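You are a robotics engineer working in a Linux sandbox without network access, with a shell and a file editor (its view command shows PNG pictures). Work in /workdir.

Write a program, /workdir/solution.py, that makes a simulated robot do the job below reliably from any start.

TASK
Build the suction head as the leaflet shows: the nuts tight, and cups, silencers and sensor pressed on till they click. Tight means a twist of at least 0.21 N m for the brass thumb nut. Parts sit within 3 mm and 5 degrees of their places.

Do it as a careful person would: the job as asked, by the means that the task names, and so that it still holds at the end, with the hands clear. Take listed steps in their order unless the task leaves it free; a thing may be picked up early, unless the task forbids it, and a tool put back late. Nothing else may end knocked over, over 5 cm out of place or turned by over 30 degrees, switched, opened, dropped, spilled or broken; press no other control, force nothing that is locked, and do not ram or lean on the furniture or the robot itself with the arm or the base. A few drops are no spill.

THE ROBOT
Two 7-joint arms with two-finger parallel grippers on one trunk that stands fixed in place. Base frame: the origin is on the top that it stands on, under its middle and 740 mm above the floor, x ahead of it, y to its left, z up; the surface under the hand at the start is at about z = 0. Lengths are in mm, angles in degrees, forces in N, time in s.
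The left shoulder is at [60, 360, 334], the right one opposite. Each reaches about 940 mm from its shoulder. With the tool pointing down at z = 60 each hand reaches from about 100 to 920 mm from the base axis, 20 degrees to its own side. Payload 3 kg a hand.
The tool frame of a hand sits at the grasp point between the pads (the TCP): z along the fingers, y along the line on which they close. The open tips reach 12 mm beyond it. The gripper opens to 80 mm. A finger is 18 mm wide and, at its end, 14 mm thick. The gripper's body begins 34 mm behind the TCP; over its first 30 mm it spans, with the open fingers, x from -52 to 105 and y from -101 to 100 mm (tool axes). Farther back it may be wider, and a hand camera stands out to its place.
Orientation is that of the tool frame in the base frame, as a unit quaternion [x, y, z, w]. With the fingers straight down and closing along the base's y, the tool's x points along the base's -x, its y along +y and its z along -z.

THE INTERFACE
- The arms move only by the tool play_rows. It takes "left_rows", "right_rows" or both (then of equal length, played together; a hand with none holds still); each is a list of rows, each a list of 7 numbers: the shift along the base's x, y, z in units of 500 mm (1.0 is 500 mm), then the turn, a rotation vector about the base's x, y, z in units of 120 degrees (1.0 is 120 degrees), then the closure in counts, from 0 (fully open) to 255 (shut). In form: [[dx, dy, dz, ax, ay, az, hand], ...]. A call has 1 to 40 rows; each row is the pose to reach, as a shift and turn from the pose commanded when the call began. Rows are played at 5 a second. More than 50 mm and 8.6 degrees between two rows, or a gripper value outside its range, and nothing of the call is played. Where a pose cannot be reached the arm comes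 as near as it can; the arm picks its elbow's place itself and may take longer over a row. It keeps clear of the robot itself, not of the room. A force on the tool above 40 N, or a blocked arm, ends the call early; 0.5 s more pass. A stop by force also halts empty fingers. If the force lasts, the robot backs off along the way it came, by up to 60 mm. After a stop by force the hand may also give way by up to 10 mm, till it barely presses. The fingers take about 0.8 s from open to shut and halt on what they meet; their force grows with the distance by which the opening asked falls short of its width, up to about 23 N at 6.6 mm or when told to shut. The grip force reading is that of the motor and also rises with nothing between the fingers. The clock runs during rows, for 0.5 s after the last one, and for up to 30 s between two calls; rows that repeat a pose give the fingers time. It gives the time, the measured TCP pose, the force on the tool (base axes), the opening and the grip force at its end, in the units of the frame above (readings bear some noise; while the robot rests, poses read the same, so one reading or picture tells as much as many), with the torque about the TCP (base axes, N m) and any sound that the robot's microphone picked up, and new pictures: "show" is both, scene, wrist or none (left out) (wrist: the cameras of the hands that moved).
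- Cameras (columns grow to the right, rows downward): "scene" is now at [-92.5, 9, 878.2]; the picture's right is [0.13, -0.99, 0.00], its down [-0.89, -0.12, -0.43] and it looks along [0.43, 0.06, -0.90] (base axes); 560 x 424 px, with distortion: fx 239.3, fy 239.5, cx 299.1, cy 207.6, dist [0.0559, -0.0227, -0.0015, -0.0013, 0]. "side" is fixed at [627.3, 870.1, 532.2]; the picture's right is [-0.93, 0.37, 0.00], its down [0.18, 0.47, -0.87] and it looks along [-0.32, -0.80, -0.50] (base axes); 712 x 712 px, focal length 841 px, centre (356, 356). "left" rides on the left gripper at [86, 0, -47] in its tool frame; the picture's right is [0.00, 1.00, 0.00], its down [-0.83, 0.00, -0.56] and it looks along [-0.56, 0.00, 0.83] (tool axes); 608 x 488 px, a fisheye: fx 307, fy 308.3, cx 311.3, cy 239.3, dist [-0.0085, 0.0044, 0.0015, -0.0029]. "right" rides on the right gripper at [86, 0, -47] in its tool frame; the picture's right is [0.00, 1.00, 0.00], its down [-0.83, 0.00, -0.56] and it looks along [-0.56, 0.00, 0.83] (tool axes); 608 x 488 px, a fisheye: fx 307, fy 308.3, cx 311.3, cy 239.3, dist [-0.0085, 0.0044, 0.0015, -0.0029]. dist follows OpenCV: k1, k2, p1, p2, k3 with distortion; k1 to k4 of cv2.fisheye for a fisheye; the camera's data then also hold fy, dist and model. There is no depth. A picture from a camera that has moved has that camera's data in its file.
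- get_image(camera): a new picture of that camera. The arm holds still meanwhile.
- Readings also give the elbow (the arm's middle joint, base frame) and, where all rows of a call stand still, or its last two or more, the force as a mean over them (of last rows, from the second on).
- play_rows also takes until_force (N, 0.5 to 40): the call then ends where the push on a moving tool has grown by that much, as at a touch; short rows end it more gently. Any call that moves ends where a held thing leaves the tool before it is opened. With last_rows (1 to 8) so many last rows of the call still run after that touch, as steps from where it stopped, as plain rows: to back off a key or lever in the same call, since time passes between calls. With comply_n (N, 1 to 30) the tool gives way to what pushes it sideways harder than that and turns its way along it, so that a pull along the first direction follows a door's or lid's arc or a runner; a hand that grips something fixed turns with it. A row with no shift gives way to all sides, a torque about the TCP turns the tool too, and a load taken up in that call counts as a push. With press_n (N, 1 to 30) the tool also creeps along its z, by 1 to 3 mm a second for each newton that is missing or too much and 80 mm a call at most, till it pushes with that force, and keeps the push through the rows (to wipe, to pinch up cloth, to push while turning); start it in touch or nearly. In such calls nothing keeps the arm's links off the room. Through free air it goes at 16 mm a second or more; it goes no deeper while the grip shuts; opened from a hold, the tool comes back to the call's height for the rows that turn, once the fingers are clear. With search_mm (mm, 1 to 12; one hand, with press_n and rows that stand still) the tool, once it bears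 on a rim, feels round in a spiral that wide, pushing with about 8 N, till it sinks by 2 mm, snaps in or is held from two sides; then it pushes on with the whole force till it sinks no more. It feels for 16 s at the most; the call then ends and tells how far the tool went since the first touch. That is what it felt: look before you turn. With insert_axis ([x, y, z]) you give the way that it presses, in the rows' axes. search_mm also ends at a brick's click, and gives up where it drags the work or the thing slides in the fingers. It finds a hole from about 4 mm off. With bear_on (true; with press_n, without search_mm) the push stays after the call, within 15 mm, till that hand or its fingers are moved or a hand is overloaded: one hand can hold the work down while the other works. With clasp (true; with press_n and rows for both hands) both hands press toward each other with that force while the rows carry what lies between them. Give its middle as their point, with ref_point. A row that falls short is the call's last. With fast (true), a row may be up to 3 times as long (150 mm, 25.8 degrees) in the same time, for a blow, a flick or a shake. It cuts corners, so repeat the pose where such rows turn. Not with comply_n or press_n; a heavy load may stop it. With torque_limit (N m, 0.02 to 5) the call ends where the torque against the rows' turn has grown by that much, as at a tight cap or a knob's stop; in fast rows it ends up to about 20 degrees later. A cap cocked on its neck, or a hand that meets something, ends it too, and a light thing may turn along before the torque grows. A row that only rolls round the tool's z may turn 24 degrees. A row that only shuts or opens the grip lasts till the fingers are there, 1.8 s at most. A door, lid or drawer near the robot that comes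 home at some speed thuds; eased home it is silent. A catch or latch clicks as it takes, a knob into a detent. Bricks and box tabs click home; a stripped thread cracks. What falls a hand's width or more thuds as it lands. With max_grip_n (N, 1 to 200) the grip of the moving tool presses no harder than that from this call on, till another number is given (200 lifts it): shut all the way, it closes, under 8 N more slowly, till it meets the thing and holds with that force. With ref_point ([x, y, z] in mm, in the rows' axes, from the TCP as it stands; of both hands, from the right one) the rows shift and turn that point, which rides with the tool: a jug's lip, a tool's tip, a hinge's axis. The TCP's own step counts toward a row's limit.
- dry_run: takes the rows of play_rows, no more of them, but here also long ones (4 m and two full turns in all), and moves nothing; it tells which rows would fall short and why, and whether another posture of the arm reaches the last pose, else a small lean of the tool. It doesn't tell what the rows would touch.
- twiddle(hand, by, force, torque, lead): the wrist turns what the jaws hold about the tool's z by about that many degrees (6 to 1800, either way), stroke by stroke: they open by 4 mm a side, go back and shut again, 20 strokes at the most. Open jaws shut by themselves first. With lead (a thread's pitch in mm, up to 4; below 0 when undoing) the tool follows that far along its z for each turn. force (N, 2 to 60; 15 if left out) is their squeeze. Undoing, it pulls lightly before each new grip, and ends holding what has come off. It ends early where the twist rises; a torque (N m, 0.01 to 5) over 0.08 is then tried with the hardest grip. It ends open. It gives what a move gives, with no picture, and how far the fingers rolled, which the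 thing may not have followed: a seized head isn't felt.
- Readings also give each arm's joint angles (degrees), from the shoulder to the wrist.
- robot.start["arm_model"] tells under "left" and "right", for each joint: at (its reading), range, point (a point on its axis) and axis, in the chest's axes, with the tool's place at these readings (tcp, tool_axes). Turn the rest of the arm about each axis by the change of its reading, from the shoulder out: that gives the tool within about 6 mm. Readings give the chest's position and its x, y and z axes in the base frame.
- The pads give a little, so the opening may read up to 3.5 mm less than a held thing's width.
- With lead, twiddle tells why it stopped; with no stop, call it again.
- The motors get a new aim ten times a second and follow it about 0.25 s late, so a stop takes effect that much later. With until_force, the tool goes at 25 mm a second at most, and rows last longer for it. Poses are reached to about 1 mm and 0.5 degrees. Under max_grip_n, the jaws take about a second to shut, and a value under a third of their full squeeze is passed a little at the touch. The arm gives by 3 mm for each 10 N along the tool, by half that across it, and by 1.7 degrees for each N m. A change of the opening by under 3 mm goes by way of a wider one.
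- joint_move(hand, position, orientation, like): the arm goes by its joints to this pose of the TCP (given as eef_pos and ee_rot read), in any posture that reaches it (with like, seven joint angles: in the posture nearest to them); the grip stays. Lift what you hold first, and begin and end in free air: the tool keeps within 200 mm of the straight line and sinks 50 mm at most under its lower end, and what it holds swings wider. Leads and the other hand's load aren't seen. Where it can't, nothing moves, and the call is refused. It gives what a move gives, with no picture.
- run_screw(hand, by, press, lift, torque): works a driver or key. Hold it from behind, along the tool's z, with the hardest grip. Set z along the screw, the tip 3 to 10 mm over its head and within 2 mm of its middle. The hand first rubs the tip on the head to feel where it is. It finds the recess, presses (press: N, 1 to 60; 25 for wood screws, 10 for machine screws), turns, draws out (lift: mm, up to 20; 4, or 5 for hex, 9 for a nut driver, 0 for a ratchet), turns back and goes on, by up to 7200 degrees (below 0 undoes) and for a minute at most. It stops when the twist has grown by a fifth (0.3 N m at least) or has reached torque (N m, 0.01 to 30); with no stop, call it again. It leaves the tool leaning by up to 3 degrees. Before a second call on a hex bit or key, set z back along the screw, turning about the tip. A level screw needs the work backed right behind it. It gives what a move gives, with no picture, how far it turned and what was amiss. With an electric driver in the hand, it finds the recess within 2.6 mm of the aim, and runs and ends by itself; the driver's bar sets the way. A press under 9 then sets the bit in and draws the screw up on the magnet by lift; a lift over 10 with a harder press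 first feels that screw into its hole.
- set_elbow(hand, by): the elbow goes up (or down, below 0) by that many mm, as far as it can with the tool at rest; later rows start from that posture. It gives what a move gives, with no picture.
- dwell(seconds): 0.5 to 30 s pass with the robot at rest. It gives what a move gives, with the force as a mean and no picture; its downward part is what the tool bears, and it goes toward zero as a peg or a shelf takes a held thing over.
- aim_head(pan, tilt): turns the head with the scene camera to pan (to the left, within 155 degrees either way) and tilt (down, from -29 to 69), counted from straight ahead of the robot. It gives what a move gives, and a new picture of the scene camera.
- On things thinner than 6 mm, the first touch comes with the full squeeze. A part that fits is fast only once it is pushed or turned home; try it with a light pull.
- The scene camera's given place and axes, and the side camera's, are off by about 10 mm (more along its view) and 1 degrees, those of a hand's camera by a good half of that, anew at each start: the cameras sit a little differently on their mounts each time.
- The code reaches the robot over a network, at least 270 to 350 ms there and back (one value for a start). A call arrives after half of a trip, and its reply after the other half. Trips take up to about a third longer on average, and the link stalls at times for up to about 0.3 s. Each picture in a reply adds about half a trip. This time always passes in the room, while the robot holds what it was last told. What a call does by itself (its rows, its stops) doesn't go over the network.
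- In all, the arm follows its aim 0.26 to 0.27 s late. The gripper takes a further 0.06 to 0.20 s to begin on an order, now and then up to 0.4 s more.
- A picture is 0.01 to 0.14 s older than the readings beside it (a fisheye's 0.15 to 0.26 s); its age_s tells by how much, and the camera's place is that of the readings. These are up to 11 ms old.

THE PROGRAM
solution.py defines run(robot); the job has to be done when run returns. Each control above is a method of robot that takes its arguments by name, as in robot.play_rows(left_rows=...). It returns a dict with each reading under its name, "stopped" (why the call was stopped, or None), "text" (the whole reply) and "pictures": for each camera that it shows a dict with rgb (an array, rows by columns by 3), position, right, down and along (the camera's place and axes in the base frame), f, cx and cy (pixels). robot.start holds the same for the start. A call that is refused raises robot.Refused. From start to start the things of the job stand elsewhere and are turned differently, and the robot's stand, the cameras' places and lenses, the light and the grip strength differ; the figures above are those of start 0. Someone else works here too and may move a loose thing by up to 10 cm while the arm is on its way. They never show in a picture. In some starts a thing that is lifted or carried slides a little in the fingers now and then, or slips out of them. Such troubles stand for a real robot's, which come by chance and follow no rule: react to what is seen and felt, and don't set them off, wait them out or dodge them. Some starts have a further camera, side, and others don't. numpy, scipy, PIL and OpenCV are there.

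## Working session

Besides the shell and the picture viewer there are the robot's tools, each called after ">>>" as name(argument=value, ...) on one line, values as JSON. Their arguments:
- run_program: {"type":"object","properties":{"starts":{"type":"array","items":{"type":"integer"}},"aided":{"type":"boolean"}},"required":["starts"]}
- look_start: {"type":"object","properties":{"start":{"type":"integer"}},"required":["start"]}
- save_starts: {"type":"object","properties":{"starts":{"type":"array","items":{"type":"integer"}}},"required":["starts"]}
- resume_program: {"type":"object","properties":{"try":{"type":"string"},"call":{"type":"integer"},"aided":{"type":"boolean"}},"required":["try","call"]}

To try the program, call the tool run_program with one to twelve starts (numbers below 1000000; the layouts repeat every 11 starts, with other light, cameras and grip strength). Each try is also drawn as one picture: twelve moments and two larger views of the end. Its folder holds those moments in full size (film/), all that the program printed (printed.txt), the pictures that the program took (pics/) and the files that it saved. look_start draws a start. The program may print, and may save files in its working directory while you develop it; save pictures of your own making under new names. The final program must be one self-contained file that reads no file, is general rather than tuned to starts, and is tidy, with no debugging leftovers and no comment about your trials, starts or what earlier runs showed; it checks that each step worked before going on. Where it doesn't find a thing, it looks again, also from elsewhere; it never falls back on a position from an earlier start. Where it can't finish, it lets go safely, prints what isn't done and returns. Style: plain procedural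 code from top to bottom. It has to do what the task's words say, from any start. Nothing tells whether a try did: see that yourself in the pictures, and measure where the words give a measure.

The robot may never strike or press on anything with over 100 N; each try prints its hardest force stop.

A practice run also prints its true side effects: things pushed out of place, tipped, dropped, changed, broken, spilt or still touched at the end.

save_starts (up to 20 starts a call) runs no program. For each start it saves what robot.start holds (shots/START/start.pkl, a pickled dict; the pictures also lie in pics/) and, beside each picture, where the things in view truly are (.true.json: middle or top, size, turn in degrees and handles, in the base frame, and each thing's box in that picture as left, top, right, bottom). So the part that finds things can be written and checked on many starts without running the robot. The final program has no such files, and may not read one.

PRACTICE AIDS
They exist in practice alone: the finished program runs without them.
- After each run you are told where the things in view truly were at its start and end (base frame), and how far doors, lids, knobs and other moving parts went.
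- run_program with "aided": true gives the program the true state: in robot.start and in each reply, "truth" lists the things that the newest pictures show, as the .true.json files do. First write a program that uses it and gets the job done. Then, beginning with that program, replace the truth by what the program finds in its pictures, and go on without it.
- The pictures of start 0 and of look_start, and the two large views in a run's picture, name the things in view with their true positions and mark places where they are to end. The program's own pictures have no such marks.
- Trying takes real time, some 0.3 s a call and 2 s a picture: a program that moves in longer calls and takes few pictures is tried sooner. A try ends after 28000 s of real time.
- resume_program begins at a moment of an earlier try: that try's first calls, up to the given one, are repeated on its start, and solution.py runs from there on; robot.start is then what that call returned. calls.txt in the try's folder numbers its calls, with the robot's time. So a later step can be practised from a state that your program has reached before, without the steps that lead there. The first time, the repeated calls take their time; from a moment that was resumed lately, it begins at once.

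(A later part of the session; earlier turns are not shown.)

View /workdir/v/scenes.png

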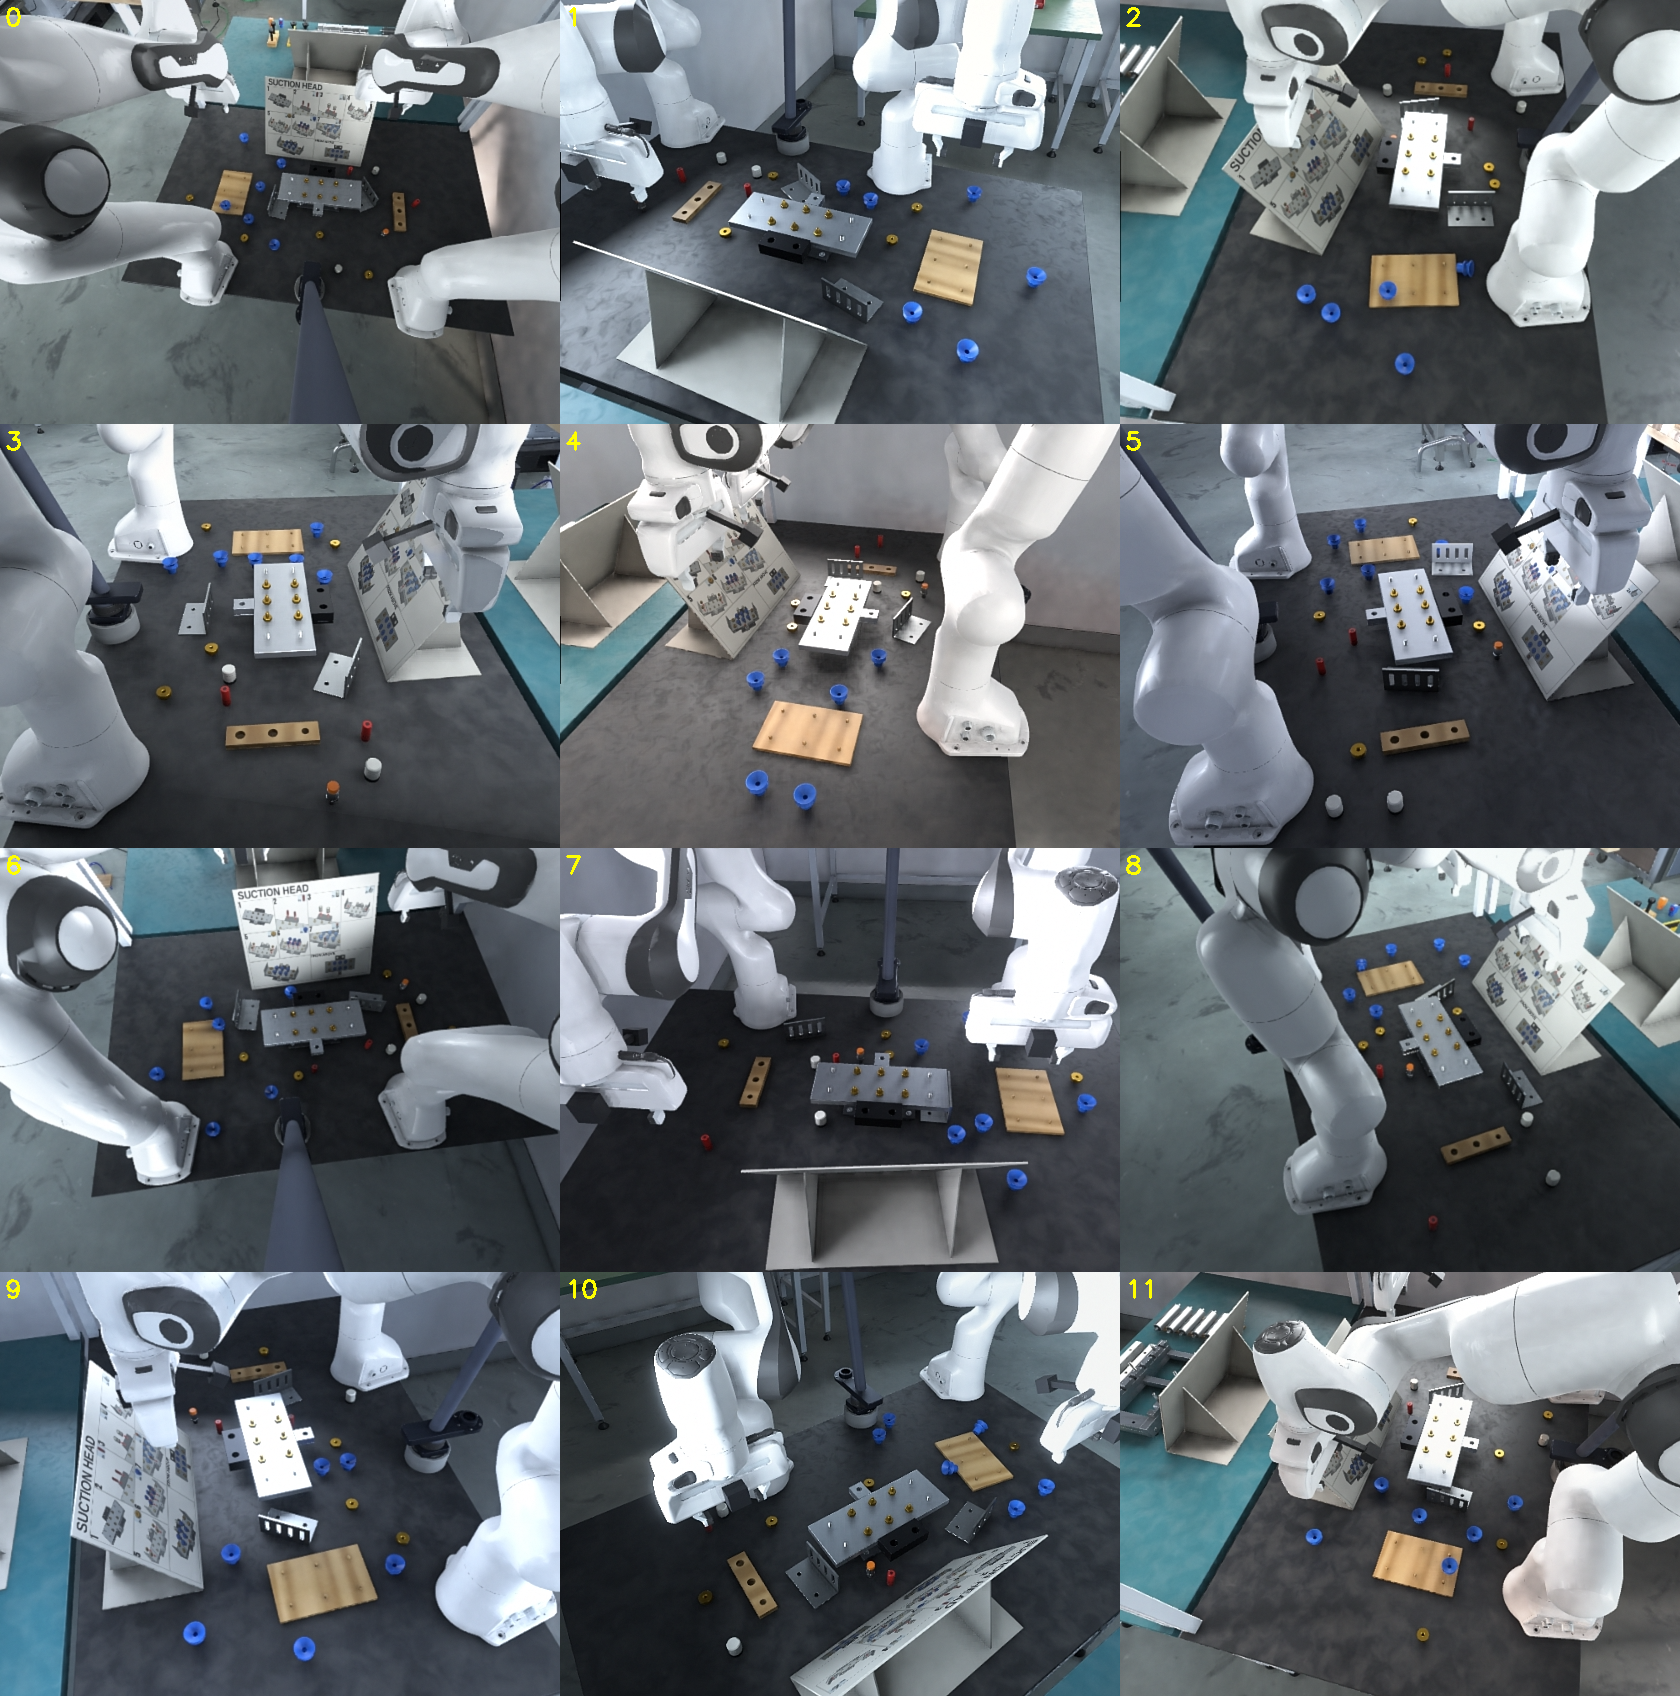

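View /workdir/v/sides1.png

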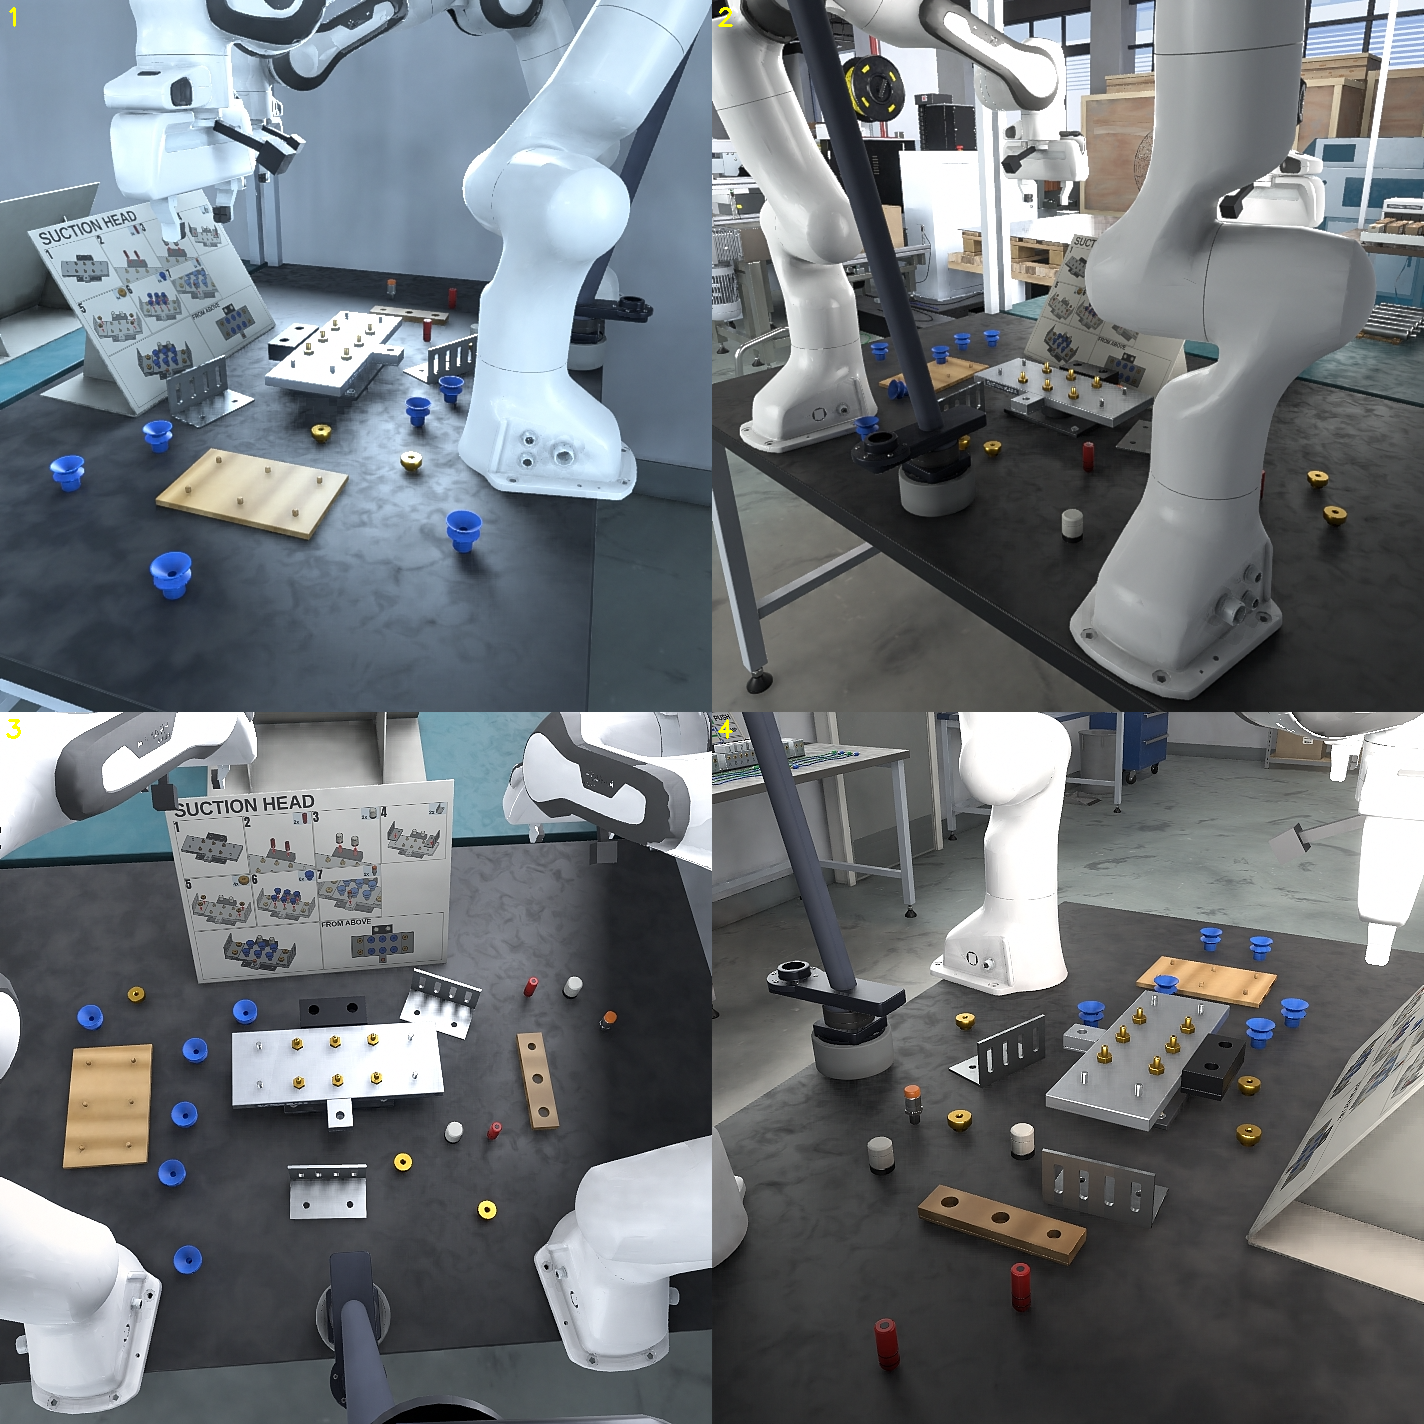

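```bash
cd /workdir && python3 -c "
import cv2,numpy as np
i=cv2.imread('shots/3/pics/000_side.png')[60:280,160:460]
cv2.imwrite('v/a.png',cv2.resize(i,None,fx=4.5,fy=4.5,interpolation=cv2.INTER_CUBIC))
"
```

```text
(no output)
```

View /workdir/v/a.png

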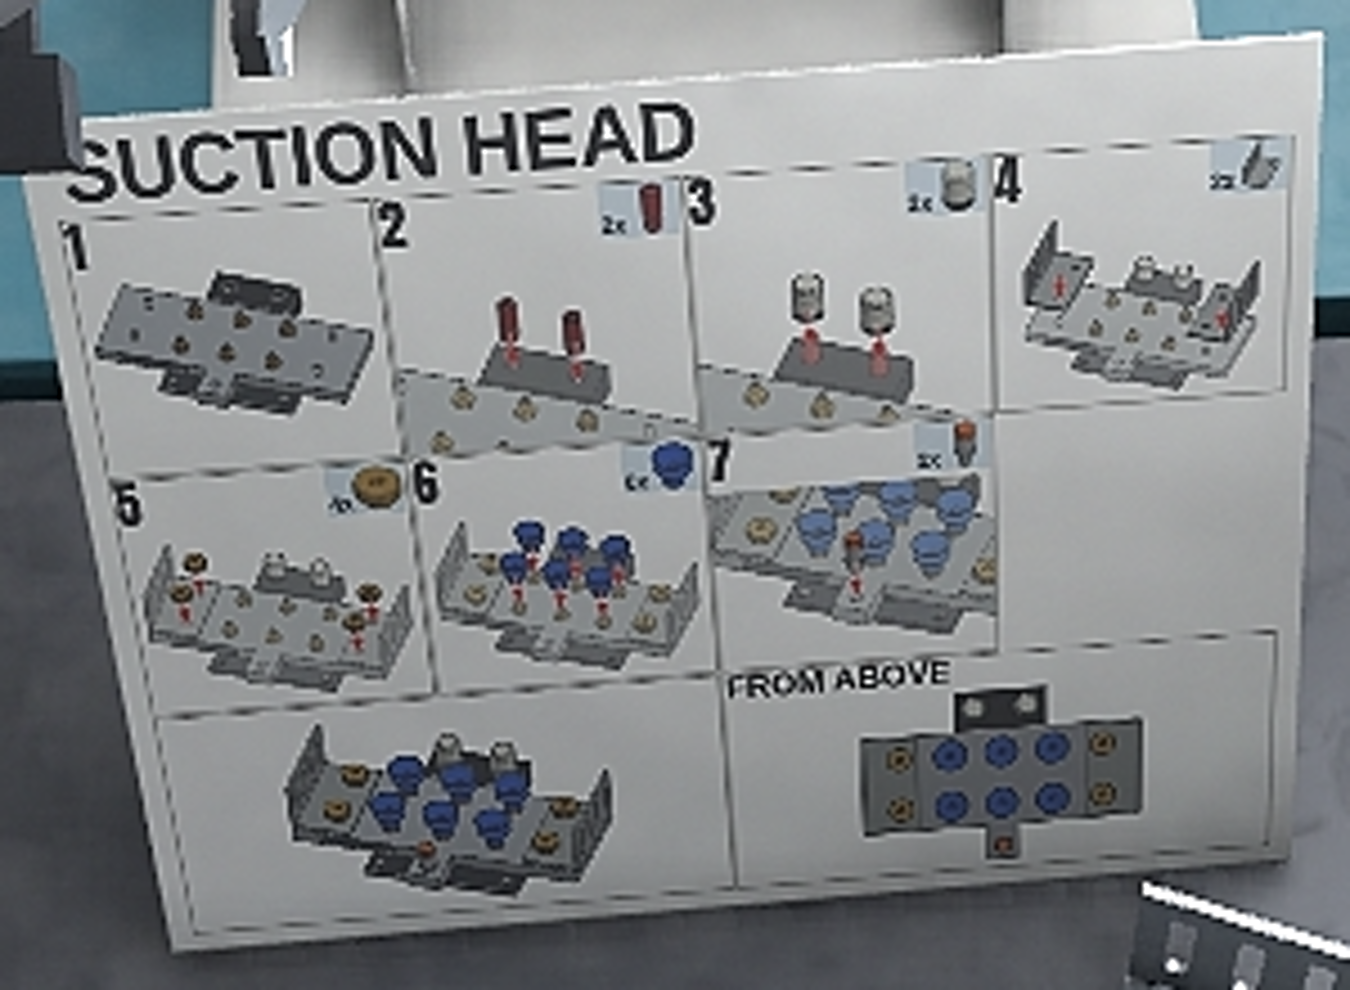

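View /workdir/v/sides2.png

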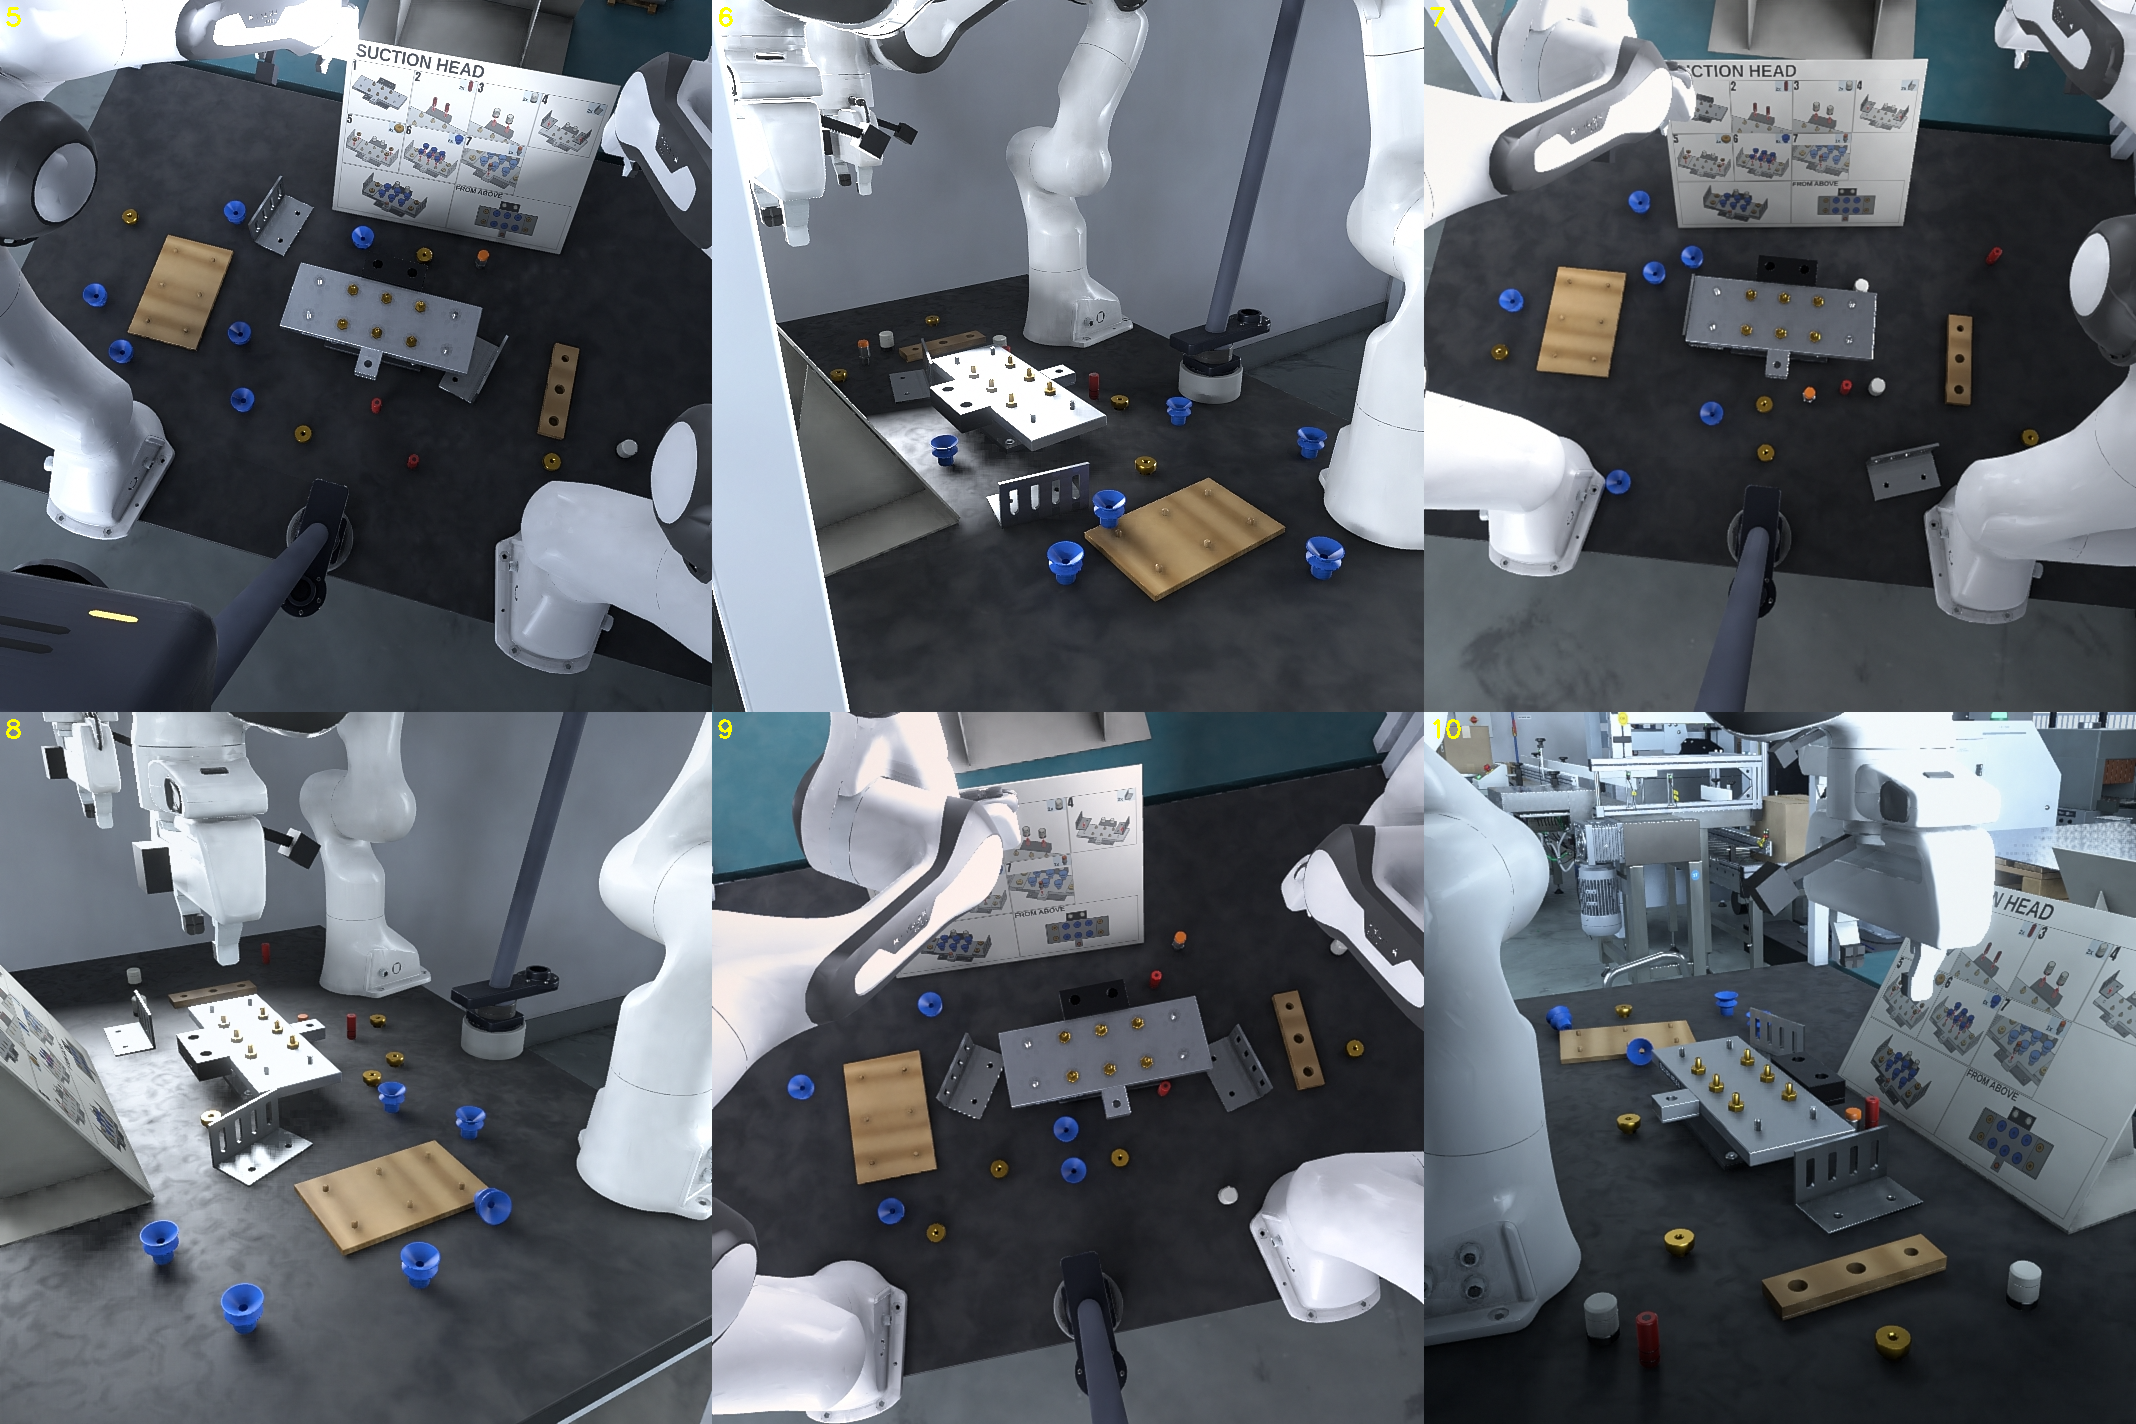

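```bash
mkdir -p /workdir/dev && cd /workdir && cat > dev/base0.py <<'EOF'
import numpy as np, pickle, time, cv2
from scipy.spatial.transform import Rotation as Rot
DOWN=np.diag([-1.,1.,-1.])
S={'r':None,'grip':{'left':0,'right':0},'log':[]}
def rz(a): return Rot.from_euler('z',a,degrees=True).as_matrix()
def ry(a): return Rot.from_euler('y',a,degrees=True).as_matrix()
def rx(a): return Rot.from_euler('x',a,degrees=True).as_matrix()
def ori(yaw=0,pitch=0,roll=0): return rz(yaw)@DOWN@ry(pitch)@rx(roll)
def pose(h):
    r=S['r']; return np.array(r[h+'_eef_pos'],float),Rot.from_quat(r[h+'_ee_rot']).as_matrix()
def note(r,tag=''):
    S['r']=r; S['log'].append((tag,r)); return r
def go(robot,targets,step=40,turn=8,tag='',hold=0,**kw):
    d={}
    n=1
    for h,(p,R) in targets.items():
        p0,R0=pose(h)
        dp=np.array(p,float)-p0; dr=Rot.from_matrix(R@R0.T).as_rotvec(degrees=True)
        d[h]=(dp,dr); n=max(n,int(np.ceil(np.linalg.norm(dp)/step)),int(np.ceil(np.linalg.norm(dr)/turn)))
    a={h+'_rows':[list(dp*min(i,n)/n/500)+list(dr*min(i,n)/n/120)+[S['grip'][h]] for i in range(1,n+1+hold)] for h,(dp,dr) in d.items()}
    t=time.time()
    r=note(robot.play_rows(**a,**kw),tag)
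    for h,(p,R) in targets.items():
        p1,R1=pose(h)
        print(tag,h,'t %.1f real %.1f'%(r['time_s'],time.time()-t),'pos',p1,'err',np.round(p1-p,2),np.round(Rot.from_matrix(R1@R.T).as_rotvec(degrees=True),2),'q',r[h+'_joint angles'],'F',r[h+'_ft_force'],'open',r[h+'_opening'],r['stopped'])
    return r
def save(): pickle.dump(S['log'],open('log.pkl','wb'))
def lookpose(target,dist,yaw,tilt=0):
    R=ori(yaw,34.26-tilt)
    al=R@np.array([-0.563,0,0.8264])
    return np.array(target,float)-al*dist-R@np.array([86,0,-47.]),R
EOF
cat dev/base0.py > solution.py; cat >> solution.py <<'EOF'
def run(robot):
    note(robot.start,'start')
    try:
        go(robot,{'left':lookpose((420,480,0),420,0),'right':lookpose((420,-480,0),420,0)},tag='s1',hold=2,show='wrist')
        print(S['r']['text']); print(S['r'].keys())
        go(robot,{'left':lookpose((330,60,0),400,-30)},tag='s2',hold=2,show='wrist')
        for yaw,tilt,dist in [(-30,0,220),(-90,20,220),(-120,30,250),(-60,34,200),(0,30,200),(30,20,220)]:
            go(robot,{'left':lookpose((370,-10,60),dist,yaw,tilt)},tag='c',hold=2,show='wrist')
        go(robot,{'left':((400,200,250),ori(-90,0))},tag='l',hold=2,show='both')
        r=robot.get_image(camera='side'); note({**S['r'],**r},'side'); print(r['text'],r.keys())
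        go(robot,{'left':((400,150,300),ori(-90,-56)),'right':((400,-150,250),ori(0,0))},tag='g',hold=2,show='wrist')
        go(robot,{'left':((400,150,300),ori(-90,-56)),'right':((400,-150,250),ori(90,0))},tag='g',hold=2,show='wrist')
        r=robot.dry_run(right_rows=[[0,0,0,0,0,1.2,0]]); print(r)
        r=robot.dry_run(right_rows=[[0,0,0.1,0,0,0,0]]); print(r)
    finally: save()
EOF
```

```text
(no output)
```

>>> run_program(starts=[0], aided=true)

```text
start 0: the program ran to its end; ended at 37 s after 14 calls; force stops 0; side effects: none; picture: runs/002_start0/film.png
truly, at the start (base frame, mm): slotted side plate middle [306.0, 151.0, 31.0], turned 85.0 degrees; slotted side plate middle [380.0, -167.0, 31.0], turned -60.0 degrees; ejector cartridge middle [371.0, -374.0, 21.0], turned 121.0 degrees; ejector cartridge middle [492.0, -115.0, 21.0], turned 164.0 degrees; suction cup middle [264.0, 356.0, 25.0], turned 77.0 degrees; suction cup middle [222.0, 257.0, 17.0], turned -94.0 degrees; suction cup middle [491.0, 176.0, 17.0], turned 90.0 degrees; suction cup middle [134.0, 143.0, 17.0], turned -128.0 degrees; suction cup middle [368.0, 242.0, 17.0], turned 39.0 degrees; suction cup middle [607.0, 363.0, 17.0], turned -108.0 degrees; brass thumb nut middle [150.0, 260.0, 8.0], turned 168.0 degrees; brass thumb nut middle [288.0, 515.0, 8.0], turned 98.0 degrees; brass thumb nut middle [197.0, -17.0, 8.0], turned 136.0 degrees; brass thumb nut middle [75.0, -198.0, 8.0], turned -28.0 degrees; silencer middle [508.0, -223.0, 17.0], turned -20.0 degrees; silencer middle [80.0, -92.0, 17.0], turned -144.0 degrees
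truly, at the end (base frame, mm): slotted side plate middle [306.0, 151.0, 31.0], turned 85.0 degrees; slotted side plate middle [380.0, -167.0, 31.0], turned -60.0 degrees; ejector cartridge middle [371.0, -374.0, 21.0], turned 121.0 degrees; ejector cartridge middle [492.0, -115.0, 21.0], turned 164.0 degrees; suction cup middle [264.0, 356.0, 25.0], turned 77.0 degrees; suction cup middle [222.0, 257.0, 17.0], turned -94.0 degrees; suction cup middle [491.0, 176.0, 17.0], turned 90.0 degrees; suction cup middle [134.0, 143.0, 17.0], turned -128.0 degrees; suction cup middle [368.0, 242.0, 17.0], turned 39.0 degrees; suction cup middle [607.0, 363.0, 17.0], turned -108.0 degrees; brass thumb nut middle [150.0, 260.0, 8.0], turned 168.0 degrees; brass thumb nut middle [288.0, 515.0, 8.0], turned 98.0 degrees; brass thumb nut middle [197.0, -17.0, 8.0], turned 136.0 degrees; brass thumb nut middle [75.0, -198.0, 8.0], turned -28.0 degrees; silencer middle [508.0, -223.0, 17.0], turned -20.0 degrees; silencer middle [80.0, -92.0, 17.0], turned -144.0 degrees
 [0.0, 33.0]}, {'name': 'silencer', 'centre': [80.0, -92.0, 17.0], 'size': [26.0, 26.0, 33.0], 'yaw': -144.0, 'tilt': 0, 'foot_top_z': [0.0, 33.0]}], 'pictures': {}}
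{'stopped': None, 'text': 'every row is in reach', 'every row is in reach': '', 'truth': [{'name': 'slotted side plate', 'centre': [306.0, 151.0, 31.0], 'size': [64.0, 112.0, 62.0], 'yaw': 85.0, 'tilt': 0, 'foot_top_z': [0.0, 62.0]}, {'name': 'slotted side plate', 'centre': [380.0, -167.0, 31.0], 'size': [64.0, 112.0, 62.0], 'yaw': -60.0, 'tilt': 0, 'foot_top_z': [0.0, 62.0]}, {'name': 'ejector cartridge', 'centre': [371.0, -374.0, 21.0], 'size': [16.0, 16.0, 42.0], 'yaw': 121.0, 'tilt': 0, 'foot_top_z': [0.0, 42.0]}, {'name': 'ejector cartridge', 'centre': [492.0, -115.0, 21.0], 'size': [16.0, 16.0, 42.0], 'yaw': 164.0, 'tilt': 0, 'foot_top_z': [0.0, 42.0]}, {'name': 'suction cup', 'centre': [264.0, 356.0, 25.0], 'size': [38.0, 38.0, 33.0], 'yaw': 77.0, 'tilt': 0, 'foot_top_z': [8.0, 41.0]}, {'name': 'suction cup', 'centre': [222.0, 257.0, 17.0], 'size': [38.0, 38.0, 33.0], 'yaw': -94.0, 'tilt': 0, 'foot_top_z': [0.0, 33.0]}, {'name': 'suction cup', 'centre': [491.0, 176.0, 17.0], 'size': [38.0, 38.0, 33.0], 'yaw': 90.0, 'tilt': 0, 'foot_top_z': [0.0, 33.0]}, {'name': 'suction cup', 'centre': [134.0, 143.0, 17.0], 'size': [38.0, 38.0, 33.0], 'yaw': -128.0, 'tilt': 0, 'foot_top_z': [0.0, 33.0]}, {'name': 'suction cup', 'centre': [368.0, 242.0, 17.0], 'size': [38.0, 38.0, 33.0], 'yaw': 39.0, 'tilt': 0, 'foot_top_z': [0.0, 33.0]}, {'name': 'suction cup', 'centre': [607.0, 363.0, 17.0], 'size': [38.0, 38.0, 33.0], 'yaw': -108.0, 'tilt': 0, 'foot_top_z': [0.0, 33.0]}, {'name': 'brass thumb nut', 'centre': [150.0, 260.0, 8.0], 'size': [28.0, 28.0, 16.0], 'yaw': 168.0, 'tilt': 0, 'foot_top_z': [0.0, 16.0]}, {'name': 'brass thumb nut', 'centre': [288.0, 515.0, 8.0], 'size': [28.0, 28.0, 16.0], 'yaw': 98.0, 'tilt': 0, 'foot_top_z': [0.0, 16.0]}, {'name': 'brass thumb nut', 'centre':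 [197.0, -17.0, 8.0], 'size': [28.0, 28.0, 16.0], 'yaw': 136.0, 'tilt': 0, 'foot_top_z': [0.0, 16.0]}, {'name': 'brass thumb nut', 'centre': [75.0, -198.0, 8.0], 'size': [28.0, 28.0, 16.0], 'yaw': -28.0, 'tilt': 0, 'foot_top_z': [0.0, 16.0]}, {'name': 'silencer', 'centre': [508.0, -223.0, 17.0], 'size': [26.0, 26.0, 33.0], 'yaw': -20.0, 'tilt': 0, 'foot_top_z': [0.0, 33.0]}, {'name': 'silencer', 'centre': [80.0, -92.0, 17.0], 'size': [26.0, 26.0, 33.0], 'yaw': -144.0, 'tilt': 0, 'foot_top_z': [0.0, 33.0]}], 'pictures': {}}
```

```bash
cd /workdir; ls runs runs/002_start0 runs/002_start0/pics | tr '\n' ' '; cut -c1-260 runs/002_start0/printed.txt; cut -c1-200 runs/002_start0/calls.txt | head -5
```

```text
runs: 002_start0  runs/002_start0: calls.txt film film.png log.pkl pics printed.txt solution.py  runs/002_start0/pics: 000_left.json 000_left.png 000_right.json 000_right.png 000_scene.json 000_scene.png 000_side.json 000_side.png 001_left.json 001_left.png 001_right.json 001_right.png 002_left.json 002_left.png 004_left.json 004_left.png 005_left.json 005_left.png 007_left.json 007_left.png 008_left.json 008_left.png 010_left.json 010_left.png 011_left.json 011_left.png 013_left.json 013_left.png 013_scene.json 013_scene.png 014_side.json 014_side.png 015_left.json 015_left.png 015_right.json 015_right.png 016_left.json 016_left.png 016_right.json 016_right.png s1 left t 3.1 real 5.4 pos [465.  480.1 333.8] err [0.42 0.1  1.08] [-0.22  0.18  0.07] q [-7.6, -0.2, -5.2, 116.6, -7.1, 97.2, -11.7] F [-0.4, -0.7, 0.1] open 79.8 None
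s1 right t 3.1 real 5.4 pos [ 465.  -482.3  333.9] err [ 0.42 -2.3   1.18] [-0.03 -0.29 -0.11] q [1.1, -0.3, -14.1, 116.7, -7.4, 96.9, -11.5] F [-0.3, -0.5, 0.0] open 80.0 None
time_s: 3.1
left_eef_pos: [465.0, 480.1, 333.8]
left_ee_rot: [0.0, 0.955, -0.002, -0.296]
left_ft_force: [-0.4, -0.7, 0.1]
left_mean force: [-0.06, 0.37, 0.35]
left_moment: [-0.03, 0.01, 0.0]
left_opening: 79.8
left_finger_force: 0.1
left_joint angles: [-7.6, -0.2, -5.2, 116.6, -7.1, 97.2, -11.7]
left_elbow: [142.8, 378.6, 649.3]
right_eef_pos: [465.0, -482.3, 333.9]
right_ee_rot: [0.001, 0.956, 0.0, -0.292]
right_ft_force: [-0.3, -0.5, 0.0]
right_mean force: [-0.24, -0.31, 0.34]
right_moment: [-0.04, -0.07, -0.02]
right_opening: 80.0
right_finger_force: 0.2
right_joint angles: [1.1, -0.3, -14.1, 116.7, -7.4, 96.9, -11.5]
right_elbow: [139.1, -380.2, 650.7]
left joints allow a turn about the tool's z of: [190.0, -130.0]
right joints allow a turn about the tool's z of: [130.0, -190.0]
chest position: [-0.1, 0.1, 333.9]
chest axes: [[1.0, 0.0, 0.0], [0.0, 1.0, 0.0], [0.0, 0.0, 1.0]]
head pan, tilt: [7.6, 64.3]
dict_keys(['stopped', 'text', 'time_s', 'left_eef_pos', 'left_ee_rot', 'left_ft_force', 'left_mean force', 'left_moment', 'left_opening', 'left_finger_force', 'left_joint angles', 'left_elbow', 'right_eef_pos', 'right_ee_rot', 'right_ft_force', 'right_mean for
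s2 left t 7.1 real 4.6 pos [368.1  40.6 312. ] err [-0.51  2.89 -0.72] [ 0.01 -0.32  0.01] q [20.0, 4.7, 23.3, 114.3, 5.7, 94.6, 12.6] F [0.4, -0.3, -1.2] open 79.8 None
c left t 9.4 real 3.3 pos [408.1 -33.9 192.6] err [-0.52 -1.6  -0.13] [ 0.18 -0.1  -0.03] q [25.0, 27.3, 23.1, 102.8, -0.1, 84.6, 18.9] F [-0.3, 0.2, -0.3] open 79.8 None
c left t 12.4 real 3.4 pos [370.   -7.2 199.7] err [ 0.   -0.69 -0.28] [ 0.12  0.09 -0.07] q [22.0, 6.2, 30.7, 131.1, -14.2, 56.1, -28.0] F [-0.5, 0.8, 0.3] open 79.8 None
c left t 14.7 real 3.3 pos [390.8  26.7 223.2] err [-0.57 -0.32 -0.03] [ 0.14 -0.16  0.06] q [18.2, -4.1, 28.1, 140.3, -3.4, 44.5, -71.3] F [0.6, 0.3, 0.2] open 79.8 None
c left t 17.8 real 3.3 pos [358.4  12.5 177.9] err [ 1.43 -0.07 -0.5 ] [-0.13 -0.19 -0.26] q [18.7, -0.4, 30.7, 145.0, 0.2, 35.4, -10.9] F [0.2, 0.5, -0.2] open 79.8 None
c left t 20.8 real 3.6 pos [351.6 -10.5 180.1] err [-0.66 -0.5   0.17] [-0.45 -0.25  0.13] q [20.5, 2.5, 30.5, 140.8, 3.3, 39.3, 48.5] F [0.3, 0.7, 1.2] open 79.8 None
c left t 23.1 real 2.9 pos [366.9 -11.9 200.8] err [-0.08 -0.16  0.82] [ 0.28  0.33 -0.02] q [18.5, 2.4, 28.5, 136.8, 17.8, 46.1, 64.0] F [0.8, -0.3, -0.1] open 79.8 None
l left t 27.8 real 5.4 pos [401.1 201.  249.8] err [ 1.1  1.  -0.2] [ 0.08  0.24 -0.16] q [18.6, -23.4, 6.6, 155.9, 3.5, 47.6, -67.8] F [0.5, -0.1, -0.4] open 79.8 None
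taken dict_keys(['stopped', 'text', 'taken', 'truth', 'pictures'])
g left t 31.7 real 4.8 pos [399.9 149.1 300.2] err [-0.1 -0.9  0.2] [ 0.01 -0.18  0.  ] q [40.0, -29.1, -24.3, 159.7, 62.8, 47.6, -118.3] F [0.4, 0.2, 0.9] open 79.8 None
g right t 31.7 real 4.8 pos [ 400.2 -147.   250.2] err [0.2 3.  0.2] [0.23 0.23 0.11] q [19.2, -19.1, 13.0, 151.7, 6.1, 47.2, 27.3] F [-1.0, -0.6, -0.4] open 80.0 None
g left t 35.8 real 5.6 pos [400.1 150.  300. ] err [0.1 0.  0. ] [0.01 0.26 0.14] q [39.9, -29.0, -24.4, 159.6, 62.5, 48.1, -117.9] F [-0.5, -0.1, 0.8] open 79.8 None
g right t 35.8 real 5.6 pos [ 399.4 -151.3  248.1] err [-0.6 -1.3 -1.9] [-0.   -0.16 -0.08] q [31.8, -19.0, -0.2, 152.6, -0.2, 46.4, -58.1] F [-0.1, 0.4, -0.3] open 80.0 None
{'stopped': None, 'text': 'every row is in reach', 'every row is in reach': '', 'truth': [{'name': 'slotted side plate', 'centre': [306.0, 151.0, 31.0], 'size': [64.0, 112.0, 62.0], 'yaw': 85.0, 'tilt': 0, 'foot_top_z': [0.0, 62.0]}, {'name': 'slotted side pla
{'stopped': None, 'text': 'every row is in reach', 'every row is in reach': '', 'truth': [{'name': 'slotted side plate', 'centre': [306.0, 151.0, 31.0], 'size': [64.0, 112.0, 62.0], 'yaw': 85.0, 'tilt': 0, 'foot_top_z': [0.0, 62.0]}, {'name': 'slotted side pla
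1 3.1 s play_rows
2 7.1 s play_rows
3 9.4 s play_rows
4 12.4 s play_rows
5 14.7 s play_rows
```

```bash
cd /workdir && cat > dev/mont.py <<'EOF'
import sys,cv2,numpy as np,os
def mont(files,out,cols=3,scale=1.0):
    ims=[]
    for f in files:
        i=cv2.imread(f) if isinstance(f,str) else f
        if scale!=1: i=cv2.resize(i,None,fx=scale,fy=scale,interpolation=cv2.INTER_CUBIC if scale>1 else cv2.INTER_AREA)
        if isinstance(f,str): cv2.putText(i,os.path.basename(f)[:-4],(5,18),0,0.55,(0,255,255),1)
        ims.append(i)
    H=max(i.shape[0] for i in ims);W=max(i.shape[1] for i in ims)
    ims=[cv2.copyMakeBorder(i,0,H-i.shape[0],0,W-i.shape[1],0) for i in ims]
    cols=min(cols,len(ims))
    while len(ims)%cols: ims.append(np.zeros_like(ims[0]))
    cv2.imwrite(out,np.vstack([np.hstack(ims[i:i+cols]) for i in range(0,len(ims),cols)]))
if __name__=='__main__':
    mont(sys.argv[3:],'/workdir/v/a.png',int(sys.argv[1]),float(sys.argv[2]))
EOF
cd runs/002_start0/pics; python3 /workdir/dev/mont.py 3 1 001_left.png 001_right.png 002_left.png 004_left.png 005_left.png 008_left.png 015_left.png 016_left.png 016_right.png
```

```text
(no output)
```

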